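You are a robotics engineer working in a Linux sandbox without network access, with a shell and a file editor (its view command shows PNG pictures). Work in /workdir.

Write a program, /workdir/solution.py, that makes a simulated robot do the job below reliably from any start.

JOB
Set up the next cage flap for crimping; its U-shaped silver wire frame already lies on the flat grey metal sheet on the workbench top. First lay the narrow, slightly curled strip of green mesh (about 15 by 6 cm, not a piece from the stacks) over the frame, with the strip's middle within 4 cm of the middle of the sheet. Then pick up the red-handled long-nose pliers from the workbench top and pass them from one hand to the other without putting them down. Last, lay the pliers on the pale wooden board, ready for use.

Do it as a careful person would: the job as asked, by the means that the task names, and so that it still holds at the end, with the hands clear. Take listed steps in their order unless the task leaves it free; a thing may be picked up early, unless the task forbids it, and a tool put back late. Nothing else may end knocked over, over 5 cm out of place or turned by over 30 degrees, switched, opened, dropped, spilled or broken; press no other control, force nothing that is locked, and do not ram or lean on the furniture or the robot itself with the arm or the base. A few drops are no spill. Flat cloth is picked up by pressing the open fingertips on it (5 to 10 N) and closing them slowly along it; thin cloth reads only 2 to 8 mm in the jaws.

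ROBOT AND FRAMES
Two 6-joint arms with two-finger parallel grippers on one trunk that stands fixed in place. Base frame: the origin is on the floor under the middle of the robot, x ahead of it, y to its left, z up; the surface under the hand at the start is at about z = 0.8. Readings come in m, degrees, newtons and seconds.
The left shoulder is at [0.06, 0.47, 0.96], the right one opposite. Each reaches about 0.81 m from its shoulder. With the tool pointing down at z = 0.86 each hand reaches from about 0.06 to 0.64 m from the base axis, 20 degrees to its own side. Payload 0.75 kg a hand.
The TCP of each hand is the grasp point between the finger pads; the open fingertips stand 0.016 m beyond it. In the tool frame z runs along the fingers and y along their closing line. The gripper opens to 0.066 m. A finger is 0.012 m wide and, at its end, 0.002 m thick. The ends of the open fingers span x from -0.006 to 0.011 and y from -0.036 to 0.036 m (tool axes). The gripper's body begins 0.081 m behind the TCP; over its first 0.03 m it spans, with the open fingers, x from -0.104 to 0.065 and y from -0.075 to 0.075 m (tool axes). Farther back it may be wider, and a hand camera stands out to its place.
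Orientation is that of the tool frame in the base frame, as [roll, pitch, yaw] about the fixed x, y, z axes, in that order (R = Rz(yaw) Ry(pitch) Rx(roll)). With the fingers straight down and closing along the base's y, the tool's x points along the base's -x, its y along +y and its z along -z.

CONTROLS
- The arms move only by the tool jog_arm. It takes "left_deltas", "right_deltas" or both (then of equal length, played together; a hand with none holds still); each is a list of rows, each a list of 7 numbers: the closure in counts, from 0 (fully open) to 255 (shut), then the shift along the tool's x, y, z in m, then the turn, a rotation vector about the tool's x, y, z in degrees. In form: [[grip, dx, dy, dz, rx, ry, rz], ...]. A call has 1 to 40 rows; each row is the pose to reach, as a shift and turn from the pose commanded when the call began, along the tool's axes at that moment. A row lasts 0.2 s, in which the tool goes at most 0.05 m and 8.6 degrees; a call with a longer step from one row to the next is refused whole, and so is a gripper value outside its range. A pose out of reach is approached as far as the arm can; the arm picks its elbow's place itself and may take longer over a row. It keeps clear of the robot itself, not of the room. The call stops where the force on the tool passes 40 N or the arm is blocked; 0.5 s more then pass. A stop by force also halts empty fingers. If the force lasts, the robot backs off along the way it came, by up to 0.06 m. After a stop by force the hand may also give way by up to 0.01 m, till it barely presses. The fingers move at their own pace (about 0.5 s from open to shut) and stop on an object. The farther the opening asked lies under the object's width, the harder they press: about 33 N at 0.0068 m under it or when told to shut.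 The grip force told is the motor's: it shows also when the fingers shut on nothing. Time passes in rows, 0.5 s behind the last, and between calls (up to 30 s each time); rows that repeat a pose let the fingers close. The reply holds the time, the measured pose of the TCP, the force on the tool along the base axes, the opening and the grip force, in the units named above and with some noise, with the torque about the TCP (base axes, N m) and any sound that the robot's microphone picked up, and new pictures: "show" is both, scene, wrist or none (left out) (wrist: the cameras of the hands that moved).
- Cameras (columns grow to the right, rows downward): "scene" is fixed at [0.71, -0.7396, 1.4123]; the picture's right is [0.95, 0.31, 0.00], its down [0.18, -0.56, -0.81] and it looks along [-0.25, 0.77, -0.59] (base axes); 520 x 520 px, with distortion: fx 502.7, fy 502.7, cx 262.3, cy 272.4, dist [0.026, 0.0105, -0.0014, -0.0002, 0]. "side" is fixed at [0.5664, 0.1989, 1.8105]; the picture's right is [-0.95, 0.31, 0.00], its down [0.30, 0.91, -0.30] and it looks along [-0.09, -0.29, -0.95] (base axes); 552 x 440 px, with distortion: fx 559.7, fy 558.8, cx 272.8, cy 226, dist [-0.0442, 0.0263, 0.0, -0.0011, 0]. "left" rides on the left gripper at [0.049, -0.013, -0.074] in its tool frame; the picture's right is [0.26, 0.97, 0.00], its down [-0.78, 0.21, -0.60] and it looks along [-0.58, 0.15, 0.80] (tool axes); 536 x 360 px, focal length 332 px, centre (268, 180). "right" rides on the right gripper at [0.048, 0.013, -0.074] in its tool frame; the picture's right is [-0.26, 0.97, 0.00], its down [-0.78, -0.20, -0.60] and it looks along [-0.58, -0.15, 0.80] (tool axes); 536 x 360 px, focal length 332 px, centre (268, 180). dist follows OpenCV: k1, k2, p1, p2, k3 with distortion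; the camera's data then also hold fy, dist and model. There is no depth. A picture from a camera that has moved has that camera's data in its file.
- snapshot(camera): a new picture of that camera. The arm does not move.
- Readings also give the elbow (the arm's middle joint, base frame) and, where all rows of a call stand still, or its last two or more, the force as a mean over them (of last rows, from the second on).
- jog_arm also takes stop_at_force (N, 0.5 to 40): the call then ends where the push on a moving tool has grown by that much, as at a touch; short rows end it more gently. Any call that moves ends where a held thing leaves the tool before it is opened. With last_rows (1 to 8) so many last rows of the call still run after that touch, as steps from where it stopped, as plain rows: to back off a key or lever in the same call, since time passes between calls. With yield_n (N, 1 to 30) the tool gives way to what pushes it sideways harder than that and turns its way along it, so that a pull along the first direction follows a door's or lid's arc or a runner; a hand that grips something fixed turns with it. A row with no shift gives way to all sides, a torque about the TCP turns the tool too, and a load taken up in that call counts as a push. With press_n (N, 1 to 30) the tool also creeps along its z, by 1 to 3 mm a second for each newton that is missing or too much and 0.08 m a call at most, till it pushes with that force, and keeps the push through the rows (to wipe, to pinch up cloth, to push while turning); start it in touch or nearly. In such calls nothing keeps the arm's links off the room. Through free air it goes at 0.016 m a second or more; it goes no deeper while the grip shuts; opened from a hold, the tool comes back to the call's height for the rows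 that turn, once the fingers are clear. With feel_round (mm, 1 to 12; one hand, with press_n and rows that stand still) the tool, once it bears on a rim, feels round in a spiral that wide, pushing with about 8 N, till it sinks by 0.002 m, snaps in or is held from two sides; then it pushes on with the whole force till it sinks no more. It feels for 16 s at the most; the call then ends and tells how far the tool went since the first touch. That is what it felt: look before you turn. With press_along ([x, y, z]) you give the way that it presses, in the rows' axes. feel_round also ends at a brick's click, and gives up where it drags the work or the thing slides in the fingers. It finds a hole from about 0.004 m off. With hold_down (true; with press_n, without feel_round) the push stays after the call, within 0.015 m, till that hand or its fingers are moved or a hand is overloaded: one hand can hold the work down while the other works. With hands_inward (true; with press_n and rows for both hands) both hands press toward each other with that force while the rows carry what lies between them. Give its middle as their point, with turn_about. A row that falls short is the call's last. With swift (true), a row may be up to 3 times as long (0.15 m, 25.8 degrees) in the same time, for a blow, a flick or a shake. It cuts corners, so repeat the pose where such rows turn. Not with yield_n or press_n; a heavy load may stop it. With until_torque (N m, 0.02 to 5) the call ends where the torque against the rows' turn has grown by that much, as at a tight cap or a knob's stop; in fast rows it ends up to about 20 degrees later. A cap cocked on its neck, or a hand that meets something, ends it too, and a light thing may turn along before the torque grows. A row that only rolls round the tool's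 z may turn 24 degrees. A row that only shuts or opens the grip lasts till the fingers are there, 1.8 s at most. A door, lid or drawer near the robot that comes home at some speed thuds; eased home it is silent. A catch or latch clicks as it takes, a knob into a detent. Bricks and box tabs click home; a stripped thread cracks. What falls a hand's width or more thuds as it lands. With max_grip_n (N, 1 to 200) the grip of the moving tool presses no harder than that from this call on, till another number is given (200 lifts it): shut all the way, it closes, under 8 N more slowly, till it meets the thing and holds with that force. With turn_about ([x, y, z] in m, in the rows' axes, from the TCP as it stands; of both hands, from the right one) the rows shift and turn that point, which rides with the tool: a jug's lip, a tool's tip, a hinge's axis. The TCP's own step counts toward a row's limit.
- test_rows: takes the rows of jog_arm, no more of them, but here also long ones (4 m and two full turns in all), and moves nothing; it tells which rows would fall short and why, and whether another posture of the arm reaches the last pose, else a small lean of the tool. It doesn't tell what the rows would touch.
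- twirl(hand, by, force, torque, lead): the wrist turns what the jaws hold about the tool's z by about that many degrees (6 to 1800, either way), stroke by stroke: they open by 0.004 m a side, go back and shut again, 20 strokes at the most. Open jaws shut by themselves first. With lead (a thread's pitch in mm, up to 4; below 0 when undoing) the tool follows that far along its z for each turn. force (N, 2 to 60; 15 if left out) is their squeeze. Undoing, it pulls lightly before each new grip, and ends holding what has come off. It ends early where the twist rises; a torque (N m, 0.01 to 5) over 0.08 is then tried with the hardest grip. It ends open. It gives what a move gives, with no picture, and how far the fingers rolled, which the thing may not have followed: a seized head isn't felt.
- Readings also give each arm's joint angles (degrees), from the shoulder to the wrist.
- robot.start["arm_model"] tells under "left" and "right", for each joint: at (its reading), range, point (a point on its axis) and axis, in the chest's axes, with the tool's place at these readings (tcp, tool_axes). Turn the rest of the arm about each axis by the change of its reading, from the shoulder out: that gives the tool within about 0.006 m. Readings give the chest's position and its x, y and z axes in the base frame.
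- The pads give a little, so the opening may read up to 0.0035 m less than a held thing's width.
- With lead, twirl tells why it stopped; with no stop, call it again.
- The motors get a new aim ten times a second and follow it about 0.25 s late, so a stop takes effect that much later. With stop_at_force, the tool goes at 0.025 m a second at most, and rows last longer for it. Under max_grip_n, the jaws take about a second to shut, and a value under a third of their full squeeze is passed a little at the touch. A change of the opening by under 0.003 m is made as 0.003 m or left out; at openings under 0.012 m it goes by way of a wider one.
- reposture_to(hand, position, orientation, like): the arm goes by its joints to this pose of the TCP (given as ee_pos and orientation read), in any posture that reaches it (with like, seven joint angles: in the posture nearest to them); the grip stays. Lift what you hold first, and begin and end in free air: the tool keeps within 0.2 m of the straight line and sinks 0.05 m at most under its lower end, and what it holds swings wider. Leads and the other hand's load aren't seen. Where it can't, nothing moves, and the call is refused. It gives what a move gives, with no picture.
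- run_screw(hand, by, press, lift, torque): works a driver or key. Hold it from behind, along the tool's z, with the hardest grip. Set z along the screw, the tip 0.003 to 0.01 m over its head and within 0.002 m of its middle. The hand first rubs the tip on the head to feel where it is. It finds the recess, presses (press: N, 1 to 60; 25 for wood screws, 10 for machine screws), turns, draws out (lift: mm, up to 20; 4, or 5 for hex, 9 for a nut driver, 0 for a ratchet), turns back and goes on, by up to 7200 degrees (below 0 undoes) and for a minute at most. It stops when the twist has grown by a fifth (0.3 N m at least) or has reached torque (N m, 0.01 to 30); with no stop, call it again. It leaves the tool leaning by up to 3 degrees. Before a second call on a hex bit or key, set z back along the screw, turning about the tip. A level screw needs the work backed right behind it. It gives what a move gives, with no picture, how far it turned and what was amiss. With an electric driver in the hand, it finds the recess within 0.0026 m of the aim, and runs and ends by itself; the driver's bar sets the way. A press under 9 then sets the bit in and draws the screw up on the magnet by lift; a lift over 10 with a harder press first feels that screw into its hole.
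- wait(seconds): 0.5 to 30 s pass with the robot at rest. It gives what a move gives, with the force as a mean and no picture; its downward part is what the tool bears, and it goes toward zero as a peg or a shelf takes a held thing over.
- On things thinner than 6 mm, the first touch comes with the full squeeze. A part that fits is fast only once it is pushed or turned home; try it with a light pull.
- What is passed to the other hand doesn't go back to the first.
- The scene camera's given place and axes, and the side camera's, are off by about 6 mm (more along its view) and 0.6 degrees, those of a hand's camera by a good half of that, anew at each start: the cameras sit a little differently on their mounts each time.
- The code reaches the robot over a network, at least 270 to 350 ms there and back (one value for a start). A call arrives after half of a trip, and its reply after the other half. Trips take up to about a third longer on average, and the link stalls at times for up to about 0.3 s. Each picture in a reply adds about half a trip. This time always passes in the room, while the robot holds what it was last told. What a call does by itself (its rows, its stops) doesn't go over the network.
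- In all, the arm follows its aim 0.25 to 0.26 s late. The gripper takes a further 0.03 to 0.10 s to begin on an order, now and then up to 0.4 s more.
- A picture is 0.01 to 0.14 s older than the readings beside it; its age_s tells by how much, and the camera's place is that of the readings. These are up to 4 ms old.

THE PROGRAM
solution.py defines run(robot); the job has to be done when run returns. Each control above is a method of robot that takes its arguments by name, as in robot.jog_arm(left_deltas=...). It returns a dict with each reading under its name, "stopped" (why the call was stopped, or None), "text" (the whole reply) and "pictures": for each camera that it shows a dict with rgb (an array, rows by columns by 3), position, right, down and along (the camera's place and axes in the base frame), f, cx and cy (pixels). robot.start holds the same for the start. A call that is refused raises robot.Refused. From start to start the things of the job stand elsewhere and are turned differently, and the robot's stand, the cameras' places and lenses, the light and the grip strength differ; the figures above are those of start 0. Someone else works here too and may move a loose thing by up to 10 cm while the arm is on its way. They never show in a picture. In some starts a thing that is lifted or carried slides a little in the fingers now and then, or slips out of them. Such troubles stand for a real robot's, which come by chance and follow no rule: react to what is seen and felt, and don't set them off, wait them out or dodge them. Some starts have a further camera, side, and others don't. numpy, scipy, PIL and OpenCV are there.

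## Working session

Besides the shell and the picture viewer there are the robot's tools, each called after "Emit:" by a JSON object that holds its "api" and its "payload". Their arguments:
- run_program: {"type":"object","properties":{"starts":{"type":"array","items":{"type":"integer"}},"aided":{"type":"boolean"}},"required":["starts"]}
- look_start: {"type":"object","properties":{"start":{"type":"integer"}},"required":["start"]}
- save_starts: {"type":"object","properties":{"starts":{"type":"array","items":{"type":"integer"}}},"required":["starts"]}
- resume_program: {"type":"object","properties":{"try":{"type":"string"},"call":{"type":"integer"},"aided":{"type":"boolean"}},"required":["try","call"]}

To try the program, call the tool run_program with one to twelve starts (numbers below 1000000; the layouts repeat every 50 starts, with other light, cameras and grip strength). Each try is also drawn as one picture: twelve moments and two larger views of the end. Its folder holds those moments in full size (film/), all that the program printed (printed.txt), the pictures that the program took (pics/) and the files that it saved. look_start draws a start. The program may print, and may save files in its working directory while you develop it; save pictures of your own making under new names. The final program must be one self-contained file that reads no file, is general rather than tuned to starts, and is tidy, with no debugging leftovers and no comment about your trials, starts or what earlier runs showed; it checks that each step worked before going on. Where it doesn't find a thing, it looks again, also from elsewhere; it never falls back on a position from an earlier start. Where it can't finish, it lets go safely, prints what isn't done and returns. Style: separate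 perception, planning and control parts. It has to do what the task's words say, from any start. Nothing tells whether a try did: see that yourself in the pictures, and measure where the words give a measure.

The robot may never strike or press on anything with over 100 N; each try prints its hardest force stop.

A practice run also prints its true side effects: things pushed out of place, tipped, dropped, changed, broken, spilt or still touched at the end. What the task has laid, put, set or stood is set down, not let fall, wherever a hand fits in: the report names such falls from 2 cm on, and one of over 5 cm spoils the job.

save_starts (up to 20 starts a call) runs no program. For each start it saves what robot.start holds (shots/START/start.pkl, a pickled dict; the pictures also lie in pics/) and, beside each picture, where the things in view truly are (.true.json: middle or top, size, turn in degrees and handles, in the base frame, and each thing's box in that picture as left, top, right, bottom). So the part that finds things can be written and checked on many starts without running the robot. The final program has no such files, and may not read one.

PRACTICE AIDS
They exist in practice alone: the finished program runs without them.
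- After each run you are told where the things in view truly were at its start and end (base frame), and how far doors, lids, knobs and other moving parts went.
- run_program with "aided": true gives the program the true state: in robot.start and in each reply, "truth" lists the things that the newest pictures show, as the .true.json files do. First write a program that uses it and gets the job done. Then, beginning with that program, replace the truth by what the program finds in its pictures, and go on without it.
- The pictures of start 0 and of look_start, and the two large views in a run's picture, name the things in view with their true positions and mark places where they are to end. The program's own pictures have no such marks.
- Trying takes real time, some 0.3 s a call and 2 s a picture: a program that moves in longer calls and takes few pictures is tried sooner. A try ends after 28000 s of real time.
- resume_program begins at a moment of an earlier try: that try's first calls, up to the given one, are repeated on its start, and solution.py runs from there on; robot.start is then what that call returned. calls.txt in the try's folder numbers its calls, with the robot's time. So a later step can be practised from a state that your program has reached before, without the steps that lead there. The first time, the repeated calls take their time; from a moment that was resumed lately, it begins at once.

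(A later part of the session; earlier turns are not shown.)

Emit:
{"api": "run_program", "payload": {"starts": [889,939,908,909,911,913,922,929,936,903]}}

```text
start 889: the program ran to its end; ended at 280 s after 116 calls; force stops 0; side effects: none; picture: runs/085_start889/film.png
truly, at the start (base frame, m): curled fifteen by six centimetre mesh panel middle [0.493, -0.065, 0.807], turned -35.0 degrees; zinc sheet middle [0.41, -0.23, 0.801], turned -90.0 degrees; long-nose pliers middle [0.673, 0.001, 0.807], turned -38.0 degrees; cage base board middle [0.329, 0.274, 0.807], turned 70.0 degrees; wire frame middle [0.451, -0.209, 0.803], turned -90.0 degrees; bottle cap middle [0.589, -0.431, 0.995], turned -70.0 degrees; long-nose pliers handle middle [0.671, 0.033, 0.807], turned to 0.0 degrees (shut 0.0, open 30.0); finished mesh flap middle [0.597, 0.294, 0.822], turned 138.0 degrees; water bottle middle [0.589, -0.431, 0.899], turned -70.0 degrees; finished mesh flap middle [0.596, 0.302, 0.829], turned 138.0 degrees; finished mesh flap middle [0.601, 0.296, 0.825], turned 137.0 degrees; finished mesh flap middle [0.594, 0.294, 0.812], turned 136.0 degrees; finished mesh flap middle [0.59, 0.3, 0.815], turned 135.0 degrees; finished mesh flap middle [0.602, 0.304, 0.836], turned 139.0 degrees; finished mesh flap middle [0.597, 0.306, 0.832], turned 134.0 degrees; finished mesh flap middle [0.592, 0.296, 0.808], turned 137.0 degrees
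truly, at the end (base frame, m): curled fifteen by six centimetre mesh panel middle [0.405, -0.219, 0.81], turned 179.0 degrees; zinc sheet middle [0.41, -0.23, 0.801], turned -90.0 degrees; long-nose pliers middle [0.334, 0.257, 0.822], turned 69.0 degrees; cage base board middle [0.329, 0.274, 0.807], turned 70.0 degrees; long-nose pliers handle middle [0.304, 0.247, 0.822], turned to 0.3 degrees (shut 0.0, open 30.0); wire frame middle [0.451, -0.209, 0.803], turned -90.0 degrees; bottle cap middle [0.589, -0.431, 0.995], turned -70.0 degrees; water bottle middle [0.589, -0.431, 0.899], turned -70.0 degrees
truly, parts that move: long-nose pliers handle turns from 0 (shut) to 30 (open) degrees: 0 at the start, 0 to 0.4 on the way, 0.3 at the end; row of wire tips turns from 0 (shut) to 120 (open) degrees: -0 at the start, -0 to -0 on the way, -0 at the end; row of wire tips turns from 0 (shut) to 120 (open) degrees: -0 at the start, -0 to -0 on the way, -0 at the end; row of wire ends turns from 0 (shut) to 100 (open) degrees: -0 at the start, -0 to -0 on the way, -0 at the end; row of wire ends turns from 0 (shut) to 100 (open) degrees: -0 at the start, -0 to -0 on the way, -0 at the end; row of wire tips turns from 0 (shut) to 120 (open) degrees: -0 at the start, -0 to -0 on the way, -0 at the end; row of wire ends turns from 0 (shut) to 100 (open) degrees: -0 at the start, -0 to -0 on the way, -0 at the end; row of wire tips turns from 0 (shut) to 120 (open) degrees: -0 at the start, -0 to -0 on the way, -0 at the end
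Done: the strip lies over the frame, and the pliers changed hands and lie on the board.

start 939: the program ran to its end; ended at 277 s after 116 calls; force stops 0; side effects: none; picture: runs/085_start939/film.png
truly, at the start (base frame, m): curled fifteen by six centimetre mesh panel middle [0.493, -0.065, 0.807], turned -35.0 degrees; zinc sheet middle [0.41, -0.23, 0.801], turned -90.0 degrees; long-nose pliers middle [0.673, 0.001, 0.807], turned -38.0 degrees; cage base board middle [0.329, 0.274, 0.807], turned 70.0 degrees; wire frame middle [0.451, -0.209, 0.803], turned -90.0 degrees; long-nose pliers handle middle [0.671, 0.033, 0.807], turned to 0.0 degrees (shut 0.0, open 30.0); finished mesh flap middle [0.598, 0.294, 0.822], turned 138.0 degrees; finished mesh flap middle [0.601, 0.296, 0.825], turned 137.0 degrees; finished mesh flap middle [0.594, 0.293, 0.812], turned 136.0 degrees; finished mesh flap middle [0.597, 0.302, 0.829], turned 138.0 degrees; finished mesh flap middle [0.59, 0.299, 0.815], turned 135.0 degrees; finished mesh flap middle [0.597, 0.306, 0.832], turned 134.0 degrees; finished mesh flap middle [0.592, 0.295, 0.808], turned 137.0 degrees; finished mesh flap middle [0.602, 0.304, 0.836], turned 139.0 degrees; finished mesh flap middle [0.591, 0.298, 0.802], turned 131.0 degrees; finished mesh flap middle [0.593, 0.299, 0.805], turned 133.0 degrees
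truly, at the end (base frame, m): curled fifteen by six centimetre mesh panel middle [0.392, -0.217, 0.81], turned 180.0 degrees; zinc sheet middle [0.41, -0.23, 0.801], turned -90.0 degrees; long-nose pliers middle [0.338, 0.257, 0.822], turned 69.0 degrees; cage base board middle [0.329, 0.274, 0.807], turned 70.0 degrees; long-nose pliers handle middle [0.308, 0.246, 0.822], turned to 0.8 degrees (shut 0.0, open 30.0); wire frame middle [0.451, -0.209, 0.803], turned -90.0 degrees; bottle cap middle [0.589, -0.431, 0.995], turned -70.0 degrees; water bottle middle [0.589, -0.431, 0.899], turned -70.0 degrees
truly, parts that move: long-nose pliers handle turns from 0 (shut) to 30 (open) degrees: 0 at the start, 0 to 0.8 on the way, 0.8 at the end; row of wire tips turns from 0 (shut) to 120 (open) degrees: -0 at the start, -0 to -0 on the way, -0 at the end; row of wire tips turns from 0 (shut) to 120 (open) degrees: -0 at the start, -0 to -0 on the way, -0 at the end; row of wire tips turns from 0 (shut) to 120 (open) degrees: -0 at the start, -0 to -0 on the way, -0 at the end; row of wire tips turns from 0 (shut) to 120 (open) degrees: -0 at the start, -0 to -0 on the way, -0 at the end; row of wire tips turns from 0 (shut) to 120 (open) degrees: -0 at the start, -0 to -0 on the way, -0 at the end; row of wire tips turns from 0 (shut) to 120 (open) degrees: -0 at the start, -0 to -0 on the way, -0 at the end; row of wire tips turns from 0 (shut) to 120 (open) degrees: 0 at the start, 0 to 0 on the way, 0 at the end
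Done: the strip lies over the frame, and the pliers changed hands and lie on the board.

start 908: the program ran to its end; ended at 291 s after 123 calls; force stops 0; side effects: none; picture: runs/085_start908/film.png
truly, at the start (base frame, m): curled fifteen by six centimetre mesh panel middle [0.292, -0.018, 0.807], turned 171.0 degrees; zinc sheet middle [0.41, -0.18, 0.801], turned -90.0 degrees; long-nose pliers middle [0.718, 0.076, 0.807], turned -177.0 degrees; cage base board middle [0.38, 0.2, 0.807], turned 0.0 degrees; wire frame middle [0.451, -0.159, 0.803], turned -90.0 degrees; bottle cap middle [0.589, -0.381, 0.995], turned -70.0 degrees; water bottle middle [0.589, -0.381, 0.899], turned -70.0 degrees
truly, at the end (base frame, m): curled fifteen by six centimetre mesh panel middle [0.402, -0.169, 0.81], turned -1.0 degrees; zinc sheet middle [0.41, -0.18, 0.801], turned -90.0 degrees; long-nose pliers middle [0.387, 0.191, 0.822], turned 30.0 degrees; cage base board middle [0.38, 0.2, 0.807], turned 0.0 degrees; long-nose pliers handle middle [0.357, 0.201, 0.822], turned to 0.6 degrees (shut 0.0, open 30.0); bottle cap middle [0.589, -0.381, 0.995], turned -70.0 degrees; wire frame middle [0.451, -0.159, 0.803], turned -90.0 degrees; water bottle middle [0.589, -0.381, 0.899], turned -70.0 degrees
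truly, parts that move: row of wire ends turns from 0 (shut) to 100 (open) degrees: -0 at the start, -0 to -0 on the way, -0 at the end; row of wire tips turns from 0 (shut) to 120 (open) degrees: -0 at the start, -0 to -0 on the way, -0 at the end; long-nose pliers handle turns from 0 (shut) to 30 (open) degrees: 0 at the start, 0 to 0.6 on the way, 0.6 at the end; row of wire tips turns from 0 (shut) to 120 (open) degrees: -0 at the start, -0 to -0 on the way, -0 at the end; row of wire ends turns from 0 (shut) to 100 (open) degrees: -0 at the start, -0 to -0 on the way, -0 at the end; row of wire tips turns from 0 (shut) to 120 (open) degrees: -0 at the start, -0 to -0 on the way, -0 at the end; row of wire ends turns from 0 (shut) to 100 (open) degrees: -0 at the start, -0 to -0 on the way, -0 at the end; row of wire tips turns from 0 (shut) to 120 (open) degrees: -0 at the start, -0 to -0 on the way, -0 at the end
Done: the strip lies over the frame, and the pliers changed hands and lie on the board.

start 909: the program ran to its end; ended at 266 s after 119 calls; force stops 0; side effects: none; picture: runs/085_start909/film.png
truly, at the start (base frame, m): curled fifteen by six centimetre mesh panel middle [0.384, -0.058, 0.807], turned 57.0 degrees; zinc sheet middle [0.41, -0.23, 0.801], turned -90.0 degrees; long-nose pliers middle [0.673, -0.04, 0.807], turned 136.0 degrees; cage base board middle [0.354, 0.159, 0.807], turned 96.0 degrees; wire frame middle [0.451, -0.209, 0.803], turned -90.0 degrees; bottle cap middle [0.589, -0.431, 0.995], turned -70.0 degrees; water bottle middle [0.589, -0.431, 0.899], turned -70.0 degrees; long-nose pliers handle middle [0.671, -0.071, 0.807], turned to 0.0 degrees (shut 0.0, open 30.0); finished mesh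 flap middle [0.598, 0.294, 0.822], turned 138.0 degrees; finished mesh flap middle [0.594, 0.293, 0.812], turned 136.0 degrees; finished mesh flap middle [0.601, 0.296, 0.825], turned 137.0 degrees; finished mesh flap middle [0.597, 0.302, 0.829], turned 138.0 degrees; finished mesh flap middle [0.59, 0.299, 0.815], turned 135.0 degrees; mesh square middle [0.741, 0.133, 0.848], turned -90.0 degrees; finished mesh flap middle [0.597, 0.306, 0.832], turned 134.0 degrees; spike stand middle [0.726, 0.133, 0.867], turned -90.0 degrees
truly, at the end (base frame, m): curled fifteen by six centimetre mesh panel middle [0.401, -0.219, 0.81], turned 0.0 degrees; zinc sheet middle [0.41, -0.23, 0.801], turned -90.0 degrees; long-nose pliers middle [0.363, 0.16, 0.822], turned 94.0 degrees; cage base board middle [0.354, 0.159, 0.807], turned 96.0 degrees; wire frame middle [0.451, -0.209, 0.803], turned -90.0 degrees; bottle cap middle [0.589, -0.431, 0.995], turned -70.0 degrees; long-nose pliers handle middle [0.341, 0.138, 0.822], turned to 0.6 degrees (shut 0.0, open 30.0); water bottle middle [0.589, -0.431, 0.899], turned -70.0 degrees
truly, parts that move: long-nose pliers handle turns from 0 (shut) to 30 (open) degrees: 0 at the start, 0 to 0.6 on the way, 0.6 at the end; row of wire tips turns from 0 (shut) to 120 (open) degrees: -0 at the start, -0 to -0 on the way, -0 at the end; row of wire tips turns from 0 (shut) to 120 (open) degrees: -0 at the start, -0 to -0 on the way, -0 at the end; row of wire ends turns from 0 (shut) to 100 (open) degrees: -0 at the start, -0 to -0 on the way, -0 at the end; row of wire tips turns from 0 (shut) to 120 (open) degrees: -0 at the start, -0 to -0 on the way, -0 at the end; row of wire tips turns from 0 (shut) to 120 (open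) degrees: -0 at the start, -0 to -0 on the way, -0 at the end; row of wire ends turns from 0 (shut) to 100 (open) degrees: -0 at the start, -0 to -0 on the way, -0 at the end; row of wire ends turns from 0 (shut) to 100 (open) degrees: 0 at the start, 0 to 0 on the way, 0 at the end
Done: the strip lies over the frame, and the pliers changed hands and lie on the board.

start 911: the program ran to its end; ended at 293 s after 130 calls; force stops 0; side effects: none; picture: runs/085_start911/film.png
truly, at the start (base frame, m): curled fifteen by six centimetre mesh panel middle [0.392, 0.009, 0.807], turned 122.0 degrees; zinc sheet middle [0.41, -0.18, 0.801], turned -90.0 degrees; long-nose pliers middle [0.721, 0.0, 0.807], turned 129.0 degrees; cage base board middle [0.352, 0.238, 0.807], turned 82.0 degrees; wire frame middle [0.451, -0.159, 0.803], turned -90.0 degrees; bottle cap middle [0.589, -0.381, 0.995], turned -70.0 degrees; water bottle middle [0.589, -0.381, 0.899], turned -70.0 degrees; long-nose pliers handle middle [0.717, -0.031, 0.807], turned to 0.0 degrees (shut 0.0, open 30.0)
truly, at the end (base frame, m): curled fifteen by six centimetre mesh panel middle [0.403, -0.17, 0.81], turned -179.0 degrees; zinc sheet middle [0.41, -0.18, 0.801], turned -90.0 degrees; long-nose pliers middle [0.357, 0.22, 0.822], turned 67.0 degrees; cage base board middle [0.352, 0.238, 0.807], turned 82.0 degrees; long-nose pliers handle middle [0.327, 0.21, 0.822], turned to 0.7 degrees (shut 0.0, open 30.0); bottle cap middle [0.589, -0.381, 0.995], turned -70.0 degrees; wire frame middle [0.451, -0.159, 0.803], turned -90.0 degrees; water bottle middle [0.589, -0.381, 0.899], turned -70.0 degrees
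truly, parts that move: long-nose pliers handle turns from 0 (shut) to 30 (open) degrees: 0 at the start, 0 to 0.7 on the way, 0.7 at the end; row of wire ends turns from 0 (shut) to 100 (open) degrees: -0 at the start, -0 to -0 on the way, -0 at the end; row of wire tips turns from 0 (shut) to 120 (open) degrees: -0 at the start, -0 to -0 on the way, -0 at the end; row of wire tips turns from 0 (shut) to 120 (open) degrees: -0 at the start, -0 to -0 on the way, -0 at the end; row of wire tips turns from 0 (shut) to 120 (open) degrees: -0 at the start, -0 to -0 on the way, -0 at the end; row of wire tips turns from 0 (shut) to 120 (open) degrees: -0 at the start, -0 to -0 on the way, -0 at the end; row of wire tips turns from 0 (shut) to 120 (open) degrees: -0 at the start, -0 to -0 on the way, -0 at the end; row of wire ends turns from 0 (shut) to 100 (open) degrees: -0 at the start, -0 to -0 on the way, -0 at the end
Done: the strip lies over the frame, and the pliers changed hands and lie on the board.

start 913: the program ran to its end; ended at 291 s after 124 calls; force stops 0; side effects: none; picture: runs/085_start913/film.png
truly, at the start (base frame, m): curled fifteen by six centimetre mesh panel middle [0.308, -0.078, 0.807], turned -164.0 degrees; zinc sheet middle [0.41, -0.28, 0.801], turned -90.0 degrees; long-nose pliers middle [0.712, -0.034, 0.807], turned -151.0 degrees; cage base board middle [0.38, 0.1, 0.807], turned 0.0 degrees; wire frame middle [0.451, -0.259, 0.803], turned -90.0 degrees; bottle cap middle [0.589, -0.481, 0.995], turned -70.0 degrees; water bottle middle [0.589, -0.481, 0.899], turned -70.0 degrees; finished mesh flap middle [0.598, 0.244, 0.822], turned 138.0 degrees; finished mesh flap middle [0.594, 0.243,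 0.812], turned 136.0 degrees; finished mesh flap middle [0.601, 0.246, 0.825], turned 137.0 degrees; finished mesh flap middle [0.59, 0.249, 0.815], turned 135.0 degrees; finished mesh flap middle [0.597, 0.252, 0.829], turned 138.0 degrees; finished mesh flap middle [0.592, 0.245, 0.808], turned 137.0 degrees; finished mesh flap middle [0.597, 0.256, 0.832], turned 134.0 degrees; finished mesh flap middle [0.602, 0.254, 0.836], turned 139.0 degrees; finished mesh flap middle [0.591, 0.248, 0.802], turned 131.0 degrees
truly, at the end (base frame, m): curled fifteen by six centimetre mesh panel middle [0.4, -0.269, 0.81], turned 179.0 degrees; zinc sheet middle [0.41, -0.28, 0.801], turned -90.0 degrees; long-nose pliers middle [0.38, 0.091, 0.822], turned -1.0 degrees; cage base board middle [0.38, 0.101, 0.807], turned 0.0 degrees; wire frame middle [0.451, -0.259, 0.803], turned -90.0 degrees; bottle cap middle [0.589, -0.481, 0.995], turned -70.0 degrees; long-nose pliers handle middle [0.36, 0.115, 0.822], turned to 0.6 degrees (shut 0.0, open 30.0); water bottle middle [0.589, -0.481, 0.899], turned -70.0 degrees
truly, parts that move: row of wire tips turns from 0 (shut) to 120 (open) degrees: -0 at the start, -0 to -0 on the way, -0 at the end; long-nose pliers handle turns from 0 (shut) to 30 (open) degrees: 0 at the start, 0 to 0.8 on the way, 0.6 at the end; row of wire tips turns from 0 (shut) to 120 (open) degrees: -0 at the start, -0 to -0 on the way, -0 at the end; row of wire tips turns from 0 (shut) to 120 (open) degrees: -0 at the start, -0 to -0 on the way, -0 at the end; row of wire tips turns from 0 (shut) to 120 (open) degrees: -0 at the start, -0 to -0 on the way, -0 at the end; row of wire tips turns from 0 (shut) to 120 (open) degrees: -0 at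 the start, -0 to -0 on the way, -0 at the end; row of wire tips turns from 0 (shut) to 120 (open) degrees: -0 at the start, -0 to -0 on the way, -0 at the end; row of wire tips turns from 0 (shut) to 120 (open) degrees: -0 at the start, -0 to -0 on the way, -0 at the end
Done: the strip lies over the frame, and the pliers changed hands and lie on the board.

start 922: the program ran to its end; ended at 302 s after 133 calls; force stops 2, the hardest at 40 N; side effects: none; picture: runs/085_start922/film.png
truly, at the start (base frame, m): curled fifteen by six centimetre mesh panel middle [0.427, -0.029, 0.807], turned 106.0 degrees; zinc sheet middle [0.46, -0.23, 0.801], turned -90.0 degrees; long-nose pliers middle [0.729, -0.002, 0.807], turned -139.0 degrees; cage base board middle [0.353, 0.202, 0.807], turned -68.0 degrees; wire frame middle [0.501, -0.209, 0.803], turned -90.0 degrees; bottle cap middle [0.639, -0.431, 0.995], turned -70.0 degrees; water bottle middle [0.639, -0.431, 0.899], turned -70.0 degrees
truly, at the end (base frame, m): curled fifteen by six centimetre mesh panel middle [0.453, -0.219, 0.81], turned 180.0 degrees; zinc sheet middle [0.46, -0.23, 0.801], turned -90.0 degrees; long-nose pliers middle [0.348, 0.2, 0.822], turned -81.0 degrees; cage base board middle [0.353, 0.202, 0.807], turned -68.0 degrees; long-nose pliers handle middle [0.368, 0.224, 0.822], turned to 0.0 degrees (shut 0.0, open 30.0); wire frame middle [0.501, -0.209, 0.803], turned -90.0 degrees; bottle cap middle [0.639, -0.431, 0.995], turned -70.0 degrees
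truly, parts that move: long-nose pliers handle turns from 0 (shut) to 30 (open) degrees: 0 at the start, 0 to 0 on the way, 0 at the end
Trying again: the right hand was stopped: stopped in row 4 (right hand): the force on the tool passed its limit at 40 N (the readings are from after the stop); the commanded pose is now the measured one.
Done: the strip lies over the frame, and the pliers changed hands and lie on the board.

start 929: the program ran to its end; ended at 329 s after 141 calls; force stops 0; side effects: none; picture: runs/085_start929/film.png
truly, at the start (base frame, m): curled fifteen by six centimetre mesh panel middle [0.383, -0.052, 0.807], turned -147.0 degrees; zinc sheet middle [0.46, -0.28, 0.801], turned -90.0 degrees; long-nose pliers middle [0.766, -0.083, 0.807], turned -175.0 degrees; cage base board middle [0.43, 0.1, 0.807], turned 0.0 degrees; wire frame middle [0.501, -0.259, 0.803], turned -90.0 degrees; bottle cap middle [0.639, -0.481, 0.995], turned -70.0 degrees; water bottle middle [0.639, -0.481, 0.899], turned -70.0 degrees
truly, at the end (base frame, m): curled fifteen by six centimetre mesh panel middle [0.451, -0.268, 0.81], turned 180.0 degrees; zinc sheet middle [0.46, -0.28, 0.801], turned -90.0 degrees; long-nose pliers middle [0.434, 0.091, 0.822], turned 0.0 degrees; cage base board middle [0.43, 0.1, 0.807], turned 0.0 degrees; wire frame middle [0.501, -0.259, 0.803], turned -90.0 degrees; long-nose pliers handle middle [0.413, 0.115, 0.822], turned to 0.4 degrees (shut 0.0, open 30.0); bottle cap middle [0.639, -0.481, 0.995], turned -70.0 degrees
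truly, parts that move: long-nose pliers handle turns from 0 (shut) to 30 (open) degrees: 0 at the start, 0 to 0.4 on the way, 0.4 at the end; row of wire tips turns from 0 (shut) to 120 (open) degrees: -0 at the start, -0 to -0 on the way, -0 at the end; row of wire tips turns from 0 (shut) to 120 (open) degrees: -0 at the start, -0 to -0 on the way, -0 at the end; row of wire tips turns from 0 (shut) to 120 (open) degrees: -0 at the start, -0 to -0 on the way, -0 at the end; row of wire tips turns from 0 (shut) to 120 (open) degrees: -0 at the start, -0 to -0 on the way, -0 at the end; row of wire tips turns from 0 (shut) to 120 (open) degrees: -0 at the start, -0 to -0 on the way, -0 at the end; row of wire tips turns from 0 (shut) to 120 (open) degrees: -0 at the start, -0 to -0 on the way, -0 at the end; row of wire tips turns from 0 (shut) to 120 (open) degrees: -0 at the start, -0 to -0 on the way, -0 at the end
Done: the strip lies over the frame, and the pliers changed hands and lie on the board.

start 936: the program ran to its end; ended at 313 s after 133 calls; force stops 0; side effects: none; picture: runs/085_start936/film.png
truly, at the start (base frame, m): curled fifteen by six centimetre mesh panel middle [0.418, -0.058, 0.807], turned -94.0 degrees; zinc sheet middle [0.46, -0.23, 0.801], turned -90.0 degrees; long-nose pliers middle [0.716, -0.015, 0.807], turned -111.0 degrees; cage base board middle [0.43, 0.15, 0.807], turned 0.0 degrees; wire frame middle [0.501, -0.209, 0.803], turned -90.0 degrees; water bottle middle [0.639, -0.431, 0.899], turned -70.0 degrees
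truly, at the end (base frame, m): curled fifteen by six centimetre mesh panel middle [0.453, -0.221, 0.81], turned 180.0 degrees; zinc sheet middle [0.46, -0.23, 0.801], turned -90.0 degrees; long-nose pliers middle [0.43, 0.14, 0.822], turned 0.0 degrees; cage base board middle [0.43, 0.15, 0.807], turned 0.0 degrees; wire frame middle [0.501, -0.209, 0.803], turned -90.0 degrees; long-nose pliers handle middle [0.409, 0.164, 0.822], turned to 0.1 degrees (shut 0.0, open 30.0)
truly, parts that move: long-nose pliers handle turns from 0 (shut) to 30 (open) degrees: 0 at the start, 0 to 0.5 on the way, 0.1 at the end; row of wire tips turns from 0 (shut) to 120 (open) degrees: -0 at the start, -0 to -0 on the way, -0 at the end; row of wire tips turns from 0 (shut) to 120 (open) degrees: -0 at the start, -0 to -0 on the way, -0 at the end; row of wire tips turns from 0 (shut) to 120 (open) degrees: -0 at the start, -0 to -0 on the way, -0 at the end; row of wire tips turns from 0 (shut) to 120 (open) degrees: -0 at the start, -0 to -0 on the way, -0 at the end; row of wire tips turns from 0 (shut) to 120 (open) degrees: -0 at the start, -0 to -0 on the way, -0 at the end
Done: the strip lies over the frame, and the pliers changed hands and lie on the board.

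start 903: the program ran to its end; ended at 215 s after 97 calls; force stops 0; side effects: none; picture: runs/085_start903/film.png
truly, at the start (base frame, m): curled fifteen by six centimetre mesh panel middle [0.357, -0.042, 0.807], turned -129.0 degrees; zinc sheet middle [0.41, -0.23, 0.801], turned -90.0 degrees; long-nose pliers middle [0.586, 0.032, 0.807], turned -62.0 degrees; cage base board middle [0.353, 0.192, 0.807], turned 88.0 degrees; wire frame middle [0.451, -0.209, 0.803], turned -90.0 degrees; long-nose pliers handle middle [0.597, 0.061, 0.807], turned to 0.0 degrees (shut 0.0, open 30.0); bottle cap middle [0.589, -0.431, 0.995], turned -70.0 degrees; finished mesh flap middle [0.598, 0.294, 0.822], turned 138.0 degrees; finished mesh flap middle [0.601, 0.296, 0.825], turned 137.0 degrees; finished mesh flap middle [0.597, 0.302, 0.829], turned 138.0 degrees; finished mesh flap middle [0.594, 0.293, 0.812], turned 136.0 degrees; finished mesh flap middle [0.59, 0.299, 0.815], turned 135.0 degrees; finished mesh flap middle [0.597, 0.306, 0.832], turned 134.0 degrees; finished mesh flap middle [0.602, 0.304, 0.836], turned 139.0 degrees; finished mesh flap middle [0.592, 0.295, 0.808], turned 137.0 degrees; water bottle middle [0.589, -0.431, 0.899], turned -70.0 degrees
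truly, at the end (base frame, m): curled fifteen by six centimetre mesh panel middle [0.405, -0.216, 0.81], turned -179.0 degrees; zinc sheet middle [0.41, -0.23, 0.801], turned -90.0 degrees; long-nose pliers middle [0.331, 0.181, 0.822], turned -107.0 degrees; cage base board middle [0.353, 0.192, 0.807], turned 88.0 degrees; long-nose pliers handle middle [0.36, 0.193, 0.822], turned to 1.6 degrees (shut 0.0, open 30.0); wire frame middle [0.451, -0.209, 0.803], turned -90.0 degrees; bottle cap middle [0.589, -0.431, 0.995], turned -70.0 degrees; water bottle middle [0.589, -0.431, 0.899], turned -70.0 degrees
truly, parts that move: long-nose pliers handle turns from 0 (shut) to 30 (open) degrees: 0 at the start, 0 to 1.6 on the way, 1.6 at the end; row of wire tips turns from 0 (shut) to 120 (open) degrees: -0 at the start, -0 to -0 on the way, -0 at the end; row of wire tips turns from 0 (shut) to 120 (open) degrees: -0 at the start, -0 to -0 on the way, -0 at the end; row of wire ends turns from 0 (shut) to 100 (open) degrees: -0 at the start, -0 to -0 on the way, -0 at the end; row of wire ends turns from 0 (shut) to 100 (open) degrees: 0 at the start, 0 to 0 on the way, 0 at the end; row of wire tips turns from 0 (shut) to 120 (open) degrees: -0 at the start, -0 to -0 on the way, -0 at the end; row of wire ends turns from 0 (shut) to 100 (open) degrees: -0 at the start, -0 to -0 on the way, -0 at the end; row of wire ends turns from 0 (shut) to 100 (open) degrees: -0 at the start, -0 to -0 on the way, -0 at the end
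Done: the strip lies over the frame, and the pliers changed hands and lie on the board.
```

```bash
cd /workdir && cat dev/mk.sh && diff -rq src src_v13 && echo same && wc -l src/* && ls runs | tail -15
```

```text
#!/bin/bash
# usage: mk.sh [extra.py]  (all parts + logging + optional experiment); mk.sh final
cd /workdir
if [ "$1" = final ]; then cat src/[a-g]_*.py > solution.py; else cat src/[a-g]_*.py dev/log.py $1 > solution.py; fi
python3 -m py_compile solution.py
same
   22 src/a_head.py
  173 src/b_geom.py
  251 src/c_calib.py
  328 src/d_see.py
  314 src/e_plan.py
  224 src/f_rig.py
  508 src/g_job.py
 1820 total
084_start805
084_start818
084_start835
084_start839
084_start889
085_start889
085_start903
085_start908
085_start909
085_start911
085_start913
085_start922
085_start929
085_start936
085_start939
```

```bash
cd /workdir && dev/mk.sh final && wc -l solution.py && sed -n 1,460p solution.py
```

```text
1820 solution.py
"""Set up the next cage flap: mesh strip onto the wire frame, pliers hand to hand and onto the board.

The file has four parts: geometry (arm and camera models), perception, planning and control.
Lengths are in metres and angles in degrees, all in the robot's base frame.
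"""
import itertools
from dataclasses import dataclass, replace
from functools import cached_property

import cv2
import numpy as np
from scipy.optimize import least_squares
from scipy.spatial.distance import cdist
from scipy.spatial.transform import Rotation

BENCH_Z = 0.80
UP = np.array([0.0, 0.0, 1.0])
HANDS = ("left", "right")


class Trouble(Exception):
    """A step did not work out; the message tells what was seen or felt."""


# ======================================================================================
# Geometry
# ======================================================================================

def rot(vector):
    """Rotation matrix of a rotation vector given in degrees."""
    return cv2.Rodrigues(np.radians(np.asarray(vector, float)))[0]


def rotvec(matrix):
    return Rotation.from_matrix(matrix).as_rotvec(degrees=True)


def wrap(angle, period=360.0):
    return (angle + period / 2) % period - period / 2


def heading(angle):
    """Level unit vector at this angle from the base's x."""
    return np.array([np.cos(np.radians(angle)), np.sin(np.radians(angle)), 0.0])


def bearing(vector):
    return float(np.degrees(np.arctan2(vector[1], vector[0])))


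@dataclass(frozen=True)
class Pose:
    p: np.ndarray
    R: np.ndarray

    def __matmul__(self, other):
        return Pose(self.p + self.R @ other.p, self.R @ other.R)

    def inverse(self):
        return Pose(-self.R.T @ self.p, self.R.T)

    def apply(self, points):
        return np.asarray(points, float) @ self.R.T + self.p

    def shifted(self, offset):
        return Pose(self.p + offset, self.R)

    def at_height(self, z):
        return Pose(np.array([self.p[0], self.p[1], z]), self.R)

    def toward(self, other, share):
        turn = rot(share * rotvec(other.R @ self.R.T))
        return Pose(self.p + share * (other.p - self.p), turn @ self.R)

    @property
    def yaw(self):
        return bearing(self.R[:, 0])


def flat_pose(x, y, z, yaw):
    """Pose of a thing that lies level, its long axis at this yaw."""
    return Pose(np.array([x, y, z], float), rot([0, 0, yaw]))


def tool_axes(yaw, tilt=0.0, roll=0.0):
    """Fingers down, then leaning by tilt toward the heading yaw; the camera is on the rear side."""
    return rot([0, 0, yaw]) @ rot([0, -tilt, 0]) @ rot([roll, 0, 0]) @ np.diag([-1.0, 1.0, -1.0])


class ArmModel:
    """Kinematics of one arm in the angles (heading, shoulder, elbow, roll, pitch, spin)."""

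    JOINTS = [0, 1, 3, 4, 5, 6]
    AXES = np.eye(3)[[2, 1, 1, 0, 1, 0]]
    FLANGE = np.array([[0.0, 0.0, 1.0], [0.0, 1.0, 0.0], [-1.0, 0.0, 0.0]])

    def __init__(self, start, hand):
        model = start["arm_model"][hand]
        chest = Pose(np.array(start["chest position"]), np.array(start["chest axes"]).T)
        shoulder, elbow, wrist = chest.apply(np.array(model["point"])[[1, 3, 5]])
        tool = chest @ Pose(np.array(model["tcp"]), np.array(model["tool_axes"]).T)
        self.shoulder = shoulder
        self.upper = np.linalg.norm(elbow - shoulder)
        self.fore = np.linalg.norm(wrist - elbow)
        self.hand = np.linalg.norm(tool.p - wrist)
        angles = self.solve(tool)
        given_axes = np.array(model["axis"])[self.JOINTS] @ chest.R.T
        self.signs = np.sign(np.sum(self.chain(angles)[1] * given_axes, axis=1))
        self.zero = angles - self.signs * np.array(model["at"])[self.JOINTS]
        ends = self.signs[:, None] * np.array(model["range"])[self.JOINTS] + self.zero[:, None]
        self.low, self.high = ends.min(axis=1), ends.max(axis=1)

    def from_readings(self, readings, position):
        """The angles from the joints' readings, refined by the finer reading of the tool's position."""
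        angles = self.signs * np.array(readings)[self.JOINTS] + self.zero
        tool, axes, points = self.chain(angles)
        levers = np.radians(np.cross(axes, tool.p - points))
        return angles + levers @ np.linalg.solve(levers.T @ levers + 1e-6 * np.eye(3), position - tool.p)

    def to_readings(self, angles):
        readings = np.zeros(7)
        readings[self.JOINTS] = (angles - self.zero) * self.signs
        return readings

    def chain(self, angles):
        """The tool's pose, and the direction of and a point on each joint's axis."""
        links = (0.0, self.upper, self.fore, 0.0, 0.0, self.hand)
        R, p, axes, points = np.eye(3), self.shoulder, [], []
        for axis, angle, link in zip(self.AXES, angles, links):
            axes.append(R @ axis)
            points.append(p)
            R = R @ rot(axis * angle)
            p = p + link * R[:, 0]
        return Pose(p, R @ self.FLANGE), np.array(axes), np.array(points)

    def pose(self, angles):
        return self.chain(angles)[0]

    def slack(self, pose):
        """How much farther the wrist could go from the shoulder than this pose asks."""
        wrist = pose.p - self.hand * pose.R[:, 2]
        return self.upper + self.fore - np.linalg.norm(wrist - self.shoulder)

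    def solve(self, pose):
        """Elbow-up angles of a pose; of one out of reach, those of the arm stretched toward it."""
        w = pose.p - self.hand * pose.R[:, 2] - self.shoulder
        cosine = (w @ w - self.upper ** 2 - self.fore ** 2) / (2 * self.upper * self.fore)
        elbow = np.arccos(np.clip(cosine, -1, 1))
        shoulder = -np.arctan2(w[2], np.hypot(w[0], w[1])) - np.arctan2(
            self.fore * np.sin(elbow), self.upper + self.fore * np.cos(elbow))
        arm = np.array([bearing(w), np.degrees(shoulder), np.degrees(elbow)])
        m = (rot([0, 0, arm[0]]) @ rot([0, arm[1] + arm[2], 0])).T @ pose.R @ self.FLANGE.T
        wrist = [np.arctan2(m[1, 0], -m[2, 0]), np.arccos(np.clip(m[0, 0], -1, 1)),
                 np.arctan2(m[0, 1], m[0, 2])]
        return np.r_[arm, np.degrees(wrist)]

    def in_range(self, angles, margin):
        return bool(np.all(angles > self.low + margin) and np.all(angles < self.high - margin))


class View:
    """A picture together with the pose of the camera that took it."""

    def __init__(self, picture, pose=None):
        self.rgb = np.ascontiguousarray(picture["rgb"])
        self.focal = np.array([picture["f"], picture.get("fy", picture["f"])])
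        self.centre = np.array([picture["cx"], picture["cy"]])
        self.dist = np.array(picture.get("dist", np.zeros(5)), float)
        if pose is None:
            u, _, vt = np.linalg.svd(np.array([picture[k] for k in ("right", "down", "along")]).T)
            pose = Pose(np.array(picture["position"], float), u @ vt)
        self.pose = pose

    def project(self, points):
        """Pixels of points; those behind the camera or far to its side get pixels off the picture."""
        c = (np.asarray(points, float) - self.pose.p) @ self.pose.R
        flat = np.clip(c[..., :2] / np.maximum(c[..., 2:], 1e-4), -2, 2)
        if self.dist.any():
            k1, k2, p1, p2, k3 = self.dist
            x, y = flat[..., 0], flat[..., 1]
            r2 = np.minimum(x * x + y * y, 1.0)
            radial = 1 + r2 * (k1 + r2 * (k2 + r2 * k3))
            flat = np.stack([x * radial + 2 * p1 * x * y + p2 * (r2 + 2 * x * x),
                             y * radial + p1 * (r2 + 2 * y * y) + 2 * p2 * x * y], axis=-1)
        return flat * self.focal + self.centre

    def rays(self, pixels):
        """Unit vectors from the camera through pixels."""
        flat = cv2.undistortPoints(((pixels - self.centre) / self.focal)[:, None], np.eye(3), self.dist)
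        rays = np.c_[flat[:, 0], np.ones(len(pixels))] @ self.pose.R.T
        return rays / np.linalg.norm(rays, axis=1, keepdims=True)

    def sample(self, image, points):
        """The image's values where a 2-D array of points appears; zero off the picture."""
        return cv2.remap(image, self.project(points).astype(np.float32), None, cv2.INTER_LINEAR)


# ======================================================================================
# Perception: where the hands and cameras truly are, from the seams between the planks
# ======================================================================================

PLANK_WIDTH = 0.10
FULL_OPENING = 0.066
TIP_OUTLINE = np.array([[0.0107, 0.0344, 0.0073], [0.0078, 0.034, 0.016], [-0.0028, 0.034, 0.016],
                        [-0.0045, 0.034, 0.0052]])


def bench_grid(x_range, y_range, step, z=BENCH_Z):
    """Points of a level grid: rows run along x, columns along y."""
    step_x, step_y = np.broadcast_to(step, 2)
    x, y = np.meshgrid(np.arange(*x_range, step_x), np.arange(*y_range, step_y), indexing="ij")
    return np.stack([x, y, np.full_like(x, z)], axis=-1)


def seam_points(view):
    """Bench points that lie on a thin pale line with wood on both sides."""
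    x, y, z = view.pose.p
    if z - BENCH_Z > 0.45:
        grid = bench_grid((0.2, 0.9), (-0.5, 0.5), (0.002, 0.001))
    else:
        span = np.clip(3.5 * (z - BENCH_Z), 0.3, 0.6)
        grid = bench_grid((x - span, x + span), (y - span, y + span), (0.002, 0.001))
    side = 6
    seen = view.sample(np.ones(view.rgb.shape[:2], np.float32), grid) > 0.99
    seen = cv2.erode(seen.astype(np.uint8), np.ones((3, 2 * side + 5), np.uint8)) > 0
    top = cv2.GaussianBlur(view.sample(view.rgb, grid).astype(np.float32), (0, 0), 1.0)
    log = np.log(top + 8)
    green, warmth = log[..., 1], log[..., 0] - log[..., 2]
    ridge = green - np.maximum(np.roll(green, side, 1), np.roll(green, -side, 1))
    wooden = np.minimum(np.roll(warmth, side, 1), np.roll(warmth, -side, 1)) > 0.12
    crest = (green >= np.roll(green, 1, 1)) & (green > np.roll(green, -1, 1))
    i, j = np.nonzero(seen & wooden & crest & (ridge > 0.15) & (warmth > 0.03))
    offsets = np.arange(-side, side + 1)
    profile = top[i[:, None], np.clip(j[:, None] + offsets, 0, top.shape[1] - 1), 1]
    base = np.maximum(profile[:, :1], profile[:, -1:])
    weight = np.clip(profile - 0.7 * base - 0.3 * profile[:, side:side + 1], 0, None)
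    return grid[i, j, :2] + np.outer(0.001 * (weight @ offsets) / (weight.sum(1) + 1e-9), [0, 1])


def find_seams(view):
    """Each seam in the picture, best first, as the camera's rays to two points of it."""
    points, seams = seam_points(view), []
    while len(points) >= 20 and len(seams) < 10:
        x, y = points[:, 0] - view.pose.p[0], points[:, 1] - view.pose.p[1]
        votes, line = 0, None
        for slope in np.arange(-0.3, 0.3, 0.005):
            counts = np.bincount(np.round((y - slope * x + 3.0) / 0.001).astype(int))
            counts = np.convolve(counts, np.ones(3), "same")
            if counts.max() > votes:
                votes, line = counts.max(), (slope, counts.argmax() * 0.001 - 3.0)
        if votes < 20:
            break
        for width in (0.002, 0.0015):
            miss = np.abs(y - np.polyval(line, x))
            line = np.polyfit(x[miss < width], y[miss < width], 1)
        ends = np.percentile(x[miss < width], [10, 90])
        rays = np.c_[ends, np.polyval(line, ends), [BENCH_Z - view.pose.p[2]] * 2] @ view.pose.R
        seams.append(rays / np.linalg.norm(rays, axis=1, keepdims=True))
        points = points[miss > 0.008]
    return seams


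def tip_outline(side):
    """Outline of a fully open finger's end in the tool frame; side is the sign of its y."""
    return TIP_OUTLINE * [1, side, 1]


def find_tip(shade, outline):
    """By how many pixels a fingertip lies off its expected outline, in a picture of log brightness."""
    reach, total = 28, 0.0
    shifts = np.mgrid[-reach:reach:0.5, -reach:reach:0.5].astype(np.float32)
    for a, b in zip(outline[:-1], outline[1:]):
        normal = np.array([b[1] - a[1], a[0] - b[0]]) / np.linalg.norm(b - a)
        normal *= np.sign(normal @ (a + b - 2 * outline.mean(axis=0)))
        edge = sum(side * cv2.remap(shade, shifts[1] + np.float32(u), shifts[0] + np.float32(v), cv2.INTER_LINEAR)
                   for side in (1, -1) for u, v in np.linspace(a, b, 10)[1:-1] + 1.2 * side * normal)
        total = total + np.sqrt(np.maximum(edge / 8, 0))
    row, column = np.unravel_index(np.argmax(total), total.shape)
    return shifts[::-1, row, column] if total[row, column] > 1.2 else None


class Calibration:
    """Estimates each arm's joint offsets, sag and camera seat from the seams and the fingertips.

    The seams run along x, one plank apart. The state holds where one of them lies and, for each
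    hand, six joint offsets, six sag factors, and a turn and a shift of the camera in the tool frame.
    """

    HAND_SPREAD = np.r_[1.2, 1.2, 1.2, 3.0, 3.0, 3.0, 0.0, 0.7, 1.5, 1.5, 1.5, 0.0,
                        [0.4] * 3, [0.0035] * 3] + 1e-6
    HAND_JITTER = np.r_[[0.15] * 3, [0.0006] * 3]
    FIXED_JITTER = np.r_[[0.7] * 3, [0.008] * 3]
    RAY_NOISE = 0.002
    TIP_NOISE = 0.8

    def __init__(self, start, models):
        self.models = models
        self.mounts = {}
        for hand in HANDS:
            read = Pose(np.array(start[f"{hand}_ee_pos"]), Rotation.from_euler(
                "xyz", start[f"{hand}_orientation"], degrees=True).as_matrix())
            self.mounts[hand] = read.inverse() @ View(start["pictures"][hand]).pose
        self.slots = {"left": slice(1, 19), "right": slice(19, 37)}
        self.spread = np.r_[1.0, self.HAND_SPREAD, self.HAND_SPREAD]
        self.state = np.zeros(37)
        self.covariance = np.diag(self.spread ** 2)
        self.shots, self.tips = [], []

    @property
    def first_seam_y(self):
        return self.state[0]

    def offsets(self, hand, angles):
        """True minus read joint angles, and each joint's lever for the hand's weight."""
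        tool, axes, points = self.models[hand].chain(angles)
        levers = np.sum(np.cross(tool.p - points, -UP) * axes, axis=1)
        own = self.state[self.slots[hand]]
        return own[:6] + own[6:12] * levers, levers

    def tool(self, hand, angles):
        return self.models[hand].pose(angles + self.offsets(hand, angles)[0])

    def readings_for(self, hand, pose):
        """The angles that the joints read when the tool truly has this pose."""
        true = self.models[hand].solve(pose)
        return true - self.offsets(hand, true)[0]

    def mount(self, hand):
        own, given = self.state[self.slots[hand]], self.mounts[hand]
        return Pose(given.p + own[15:18], rot(own[12:15]) @ given.R)

    def camera(self, hand, angles):
        """The camera's pose, and how its turn and its shift from the seams depend on the state."""
        offsets, levers = self.offsets(hand, angles)
        tool, axes, points = self.models[hand].chain(angles + offsets)
        pose = tool @ self.mount(hand)
        joints = np.vstack([axes.T, np.radians(np.cross(axes, pose.p - points)).T])
        jacobian = np.zeros((6, len(self.state)))
        jacobian[4, 0] = -1.0
        jacobian[:, self.slots[hand]] = np.hstack([joints, joints * levers, np.kron(np.eye(2), tool.R)])
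        return pose, jacobian

    def misses(self, pose, seams):
        """Angles (rad) by which rays miss their seams, and their slopes in the camera's turn and shift."""
        values, slopes = [], []
        for rays, index in seams:
            to_seam = np.array([0.0, self.state[0] + index * PLANK_WIDTH - pose.p[1], BENCH_Z - pose.p[2]])
            normal = np.cross([1.0, 0.0, 0.0], to_seam) / np.linalg.norm(to_seam)
            for ray in rays @ pose.R.T:
                values.append(normal @ ray)
                slopes.append(np.r_[np.radians(np.cross(ray, normal)),
                                    normal * (to_seam @ ray) / (to_seam @ to_seam)])
        return np.array(values), np.array(slopes)

    def adjust(self, pose, doubt, seams):
        """The likeliest camera pose for these numbered seams, and its chi-square."""
        change, moved, cost = np.zeros(6), pose, 0.0
        for _ in range(3 if seams else 0):
            values, slopes = self.misses(moved, seams)
            surprise = slopes @ change - values
            noise = slopes @ doubt @ slopes.T + self.RAY_NOISE ** 2 * np.eye(len(values))
            weighted = np.linalg.solve(noise, surprise)
            change, cost = doubt @ slopes.T @ weighted, surprise @ weighted
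            moved = Pose(pose.p + change[3:], rot(change[:3]) @ pose.R)
        return moved, cost

    @staticmethod
    def seam_y(pose, rays):
        directions = rays @ pose.R.T
        return np.mean(pose.p[1] + directions[:, 1] * (BENCH_Z - pose.p[2]) / directions[:, 2])

    def number(self, pose, doubt, found):
        """Give the found lines their seam numbers and drop those that are no seams."""
        best_score, best = 0.0, []
        for skip, slip in itertools.product((0, 1), (0, -1, 1)):
            taken, moved, cost = [], pose, 0.0
            for rays in found[skip:]:
                index = round((self.seam_y(moved, rays) - self.state[0]) / PLANK_WIDTH)
                trial = taken + [(rays, index + (0 if taken else slip))]
                trial_pose, trial_cost = self.adjust(pose, doubt, trial)
                if trial_cost < cost + 14:
                    taken, moved, cost = trial, trial_pose, trial_cost
            if 15 * len(taken) - cost > best_score:
                best_score, best = 15 * len(taken) - cost, taken
        return best

    def tip_miss(self, hand, picture, point, pixel):
        """By how much a point of the tool misses its pixel, and how that depends on the state."""
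        mount, design = self.mount(hand), np.zeros((2, len(self.state)))
        miss = View(picture, mount).project(point) - pixel
        for k, step in enumerate(1e-5 * np.eye(6)):
            moved = View(picture, Pose(mount.p + step[3:], rot(step[:3]) @ mount.R))
            design[:, self.slots[hand].start + 12 + k] = (moved.project(point) - pixel - miss) / 1e-5
        return miss, design

    def refit(self):
        for _ in range(2):
            normal = np.diag(self.spread ** -2.0)
            pull = -normal @ self.state
            for hand, angles, seams in self.shots:
                pose, jacobian = self.camera(hand, angles)
                values, slopes = self.misses(pose, seams)
                noise = (slopes * self.HAND_JITTER ** 2) @ slopes.T + self.RAY_NOISE ** 2 * np.eye(len(values))
                design = slopes @ jacobian
                normal += design.T @ np.linalg.solve(noise, design)
                pull -= design.T @ np.linalg.solve(noise, values)
            for hand, picture, point, pixel in self.tips:
                miss, design = self.tip_miss(hand, picture, point, pixel)
                normal += design.T @ design / self.TIP_NOISE ** 2
                pull -= design.T @ miss / self.TIP_NOISE ** 2
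            self.covariance = np.linalg.inv(normal)
            self.state += self.covariance @ pull

    def learn(self, hand, angles, picture):
        """Take in a hand camera's picture, made with the hand free in the air."""
        pose, jacobian = self.camera(hand, angles)
        found = find_seams(View(picture, pose))
        if found and not self.shots:
            self.state[0] = self.seam_y(pose, found[0])
        doubt = jacobian @ self.covariance @ jacobian.T + np.diag(self.HAND_JITTER ** 2)
        seams = self.number(pose, doubt, found)
        if seams:
            self.shots.append((hand, angles, seams))
            self.refit()

    def learn_tips(self, hand, pictures):
        """Take in where the open fingertips are; the mean of several pictures blurs all else away."""
        shade = np.mean([np.log(p["rgb"].mean(axis=2, dtype=np.float32) + 8) for p in pictures], axis=0)
        shade = cv2.GaussianBlur(shade, (0, 0), 0.8)
        for _ in range(2):
            view = View(pictures[0], self.mount(hand))
            self.tips = [tip for tip in self.tips if tip[0] != hand]
            for side in (1, -1):
                shift = find_tip(shade, view.project(tip_outline(side)))
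                middle = tip_outline(side)[1:3].mean(axis=0)
                if shift is not None:
                    self.tips.append((hand, pictures[0], middle, view.project(middle) + shift))
            self.refit()

    def fixed_view(self, picture):
        """A fixed camera's view, its pose set right by the seams."""
        view, doubt = View(picture), np.diag(self.FIXED_JITTER ** 2)
        if not self.shots:
            return view
        seams = self.number(view.pose, doubt, find_seams(view))
        return View(picture, self.adjust(view.pose, doubt, seams)[0])


# ======================================================================================
# Perception: the things on the bench
# ======================================================================================

BENCH_AREA = ((0.16, 0.92), (-0.50, 0.50))
MAP_STEP = 0.0045
WOOD_TONE = np.array([0.24, 0.0, -0.21], np.float32)
CUBE = np.array(list(itertools.product((-1.0, 1.0), repeat=3)))
FINGER = np.array([[x, y, 0.017] for x in (-0.004, 0.010) for y in (0.0, 0.004)]
                  + [[x, y, -0.05] for x in (-0.018, 0.027) for y in (0.0, 0.035)])
GRIPPER = np.array([[x, y, z] for x, y, z in [(-0.104, 0.03, -0.10), (-0.09, 0.03, -0.14), (0.077, 0.035, -0.10),
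                                              (0.06, 0.035, -0.14), (0.025, 0.075, -0.08), (-0.025, 0.075, -0.08),
```

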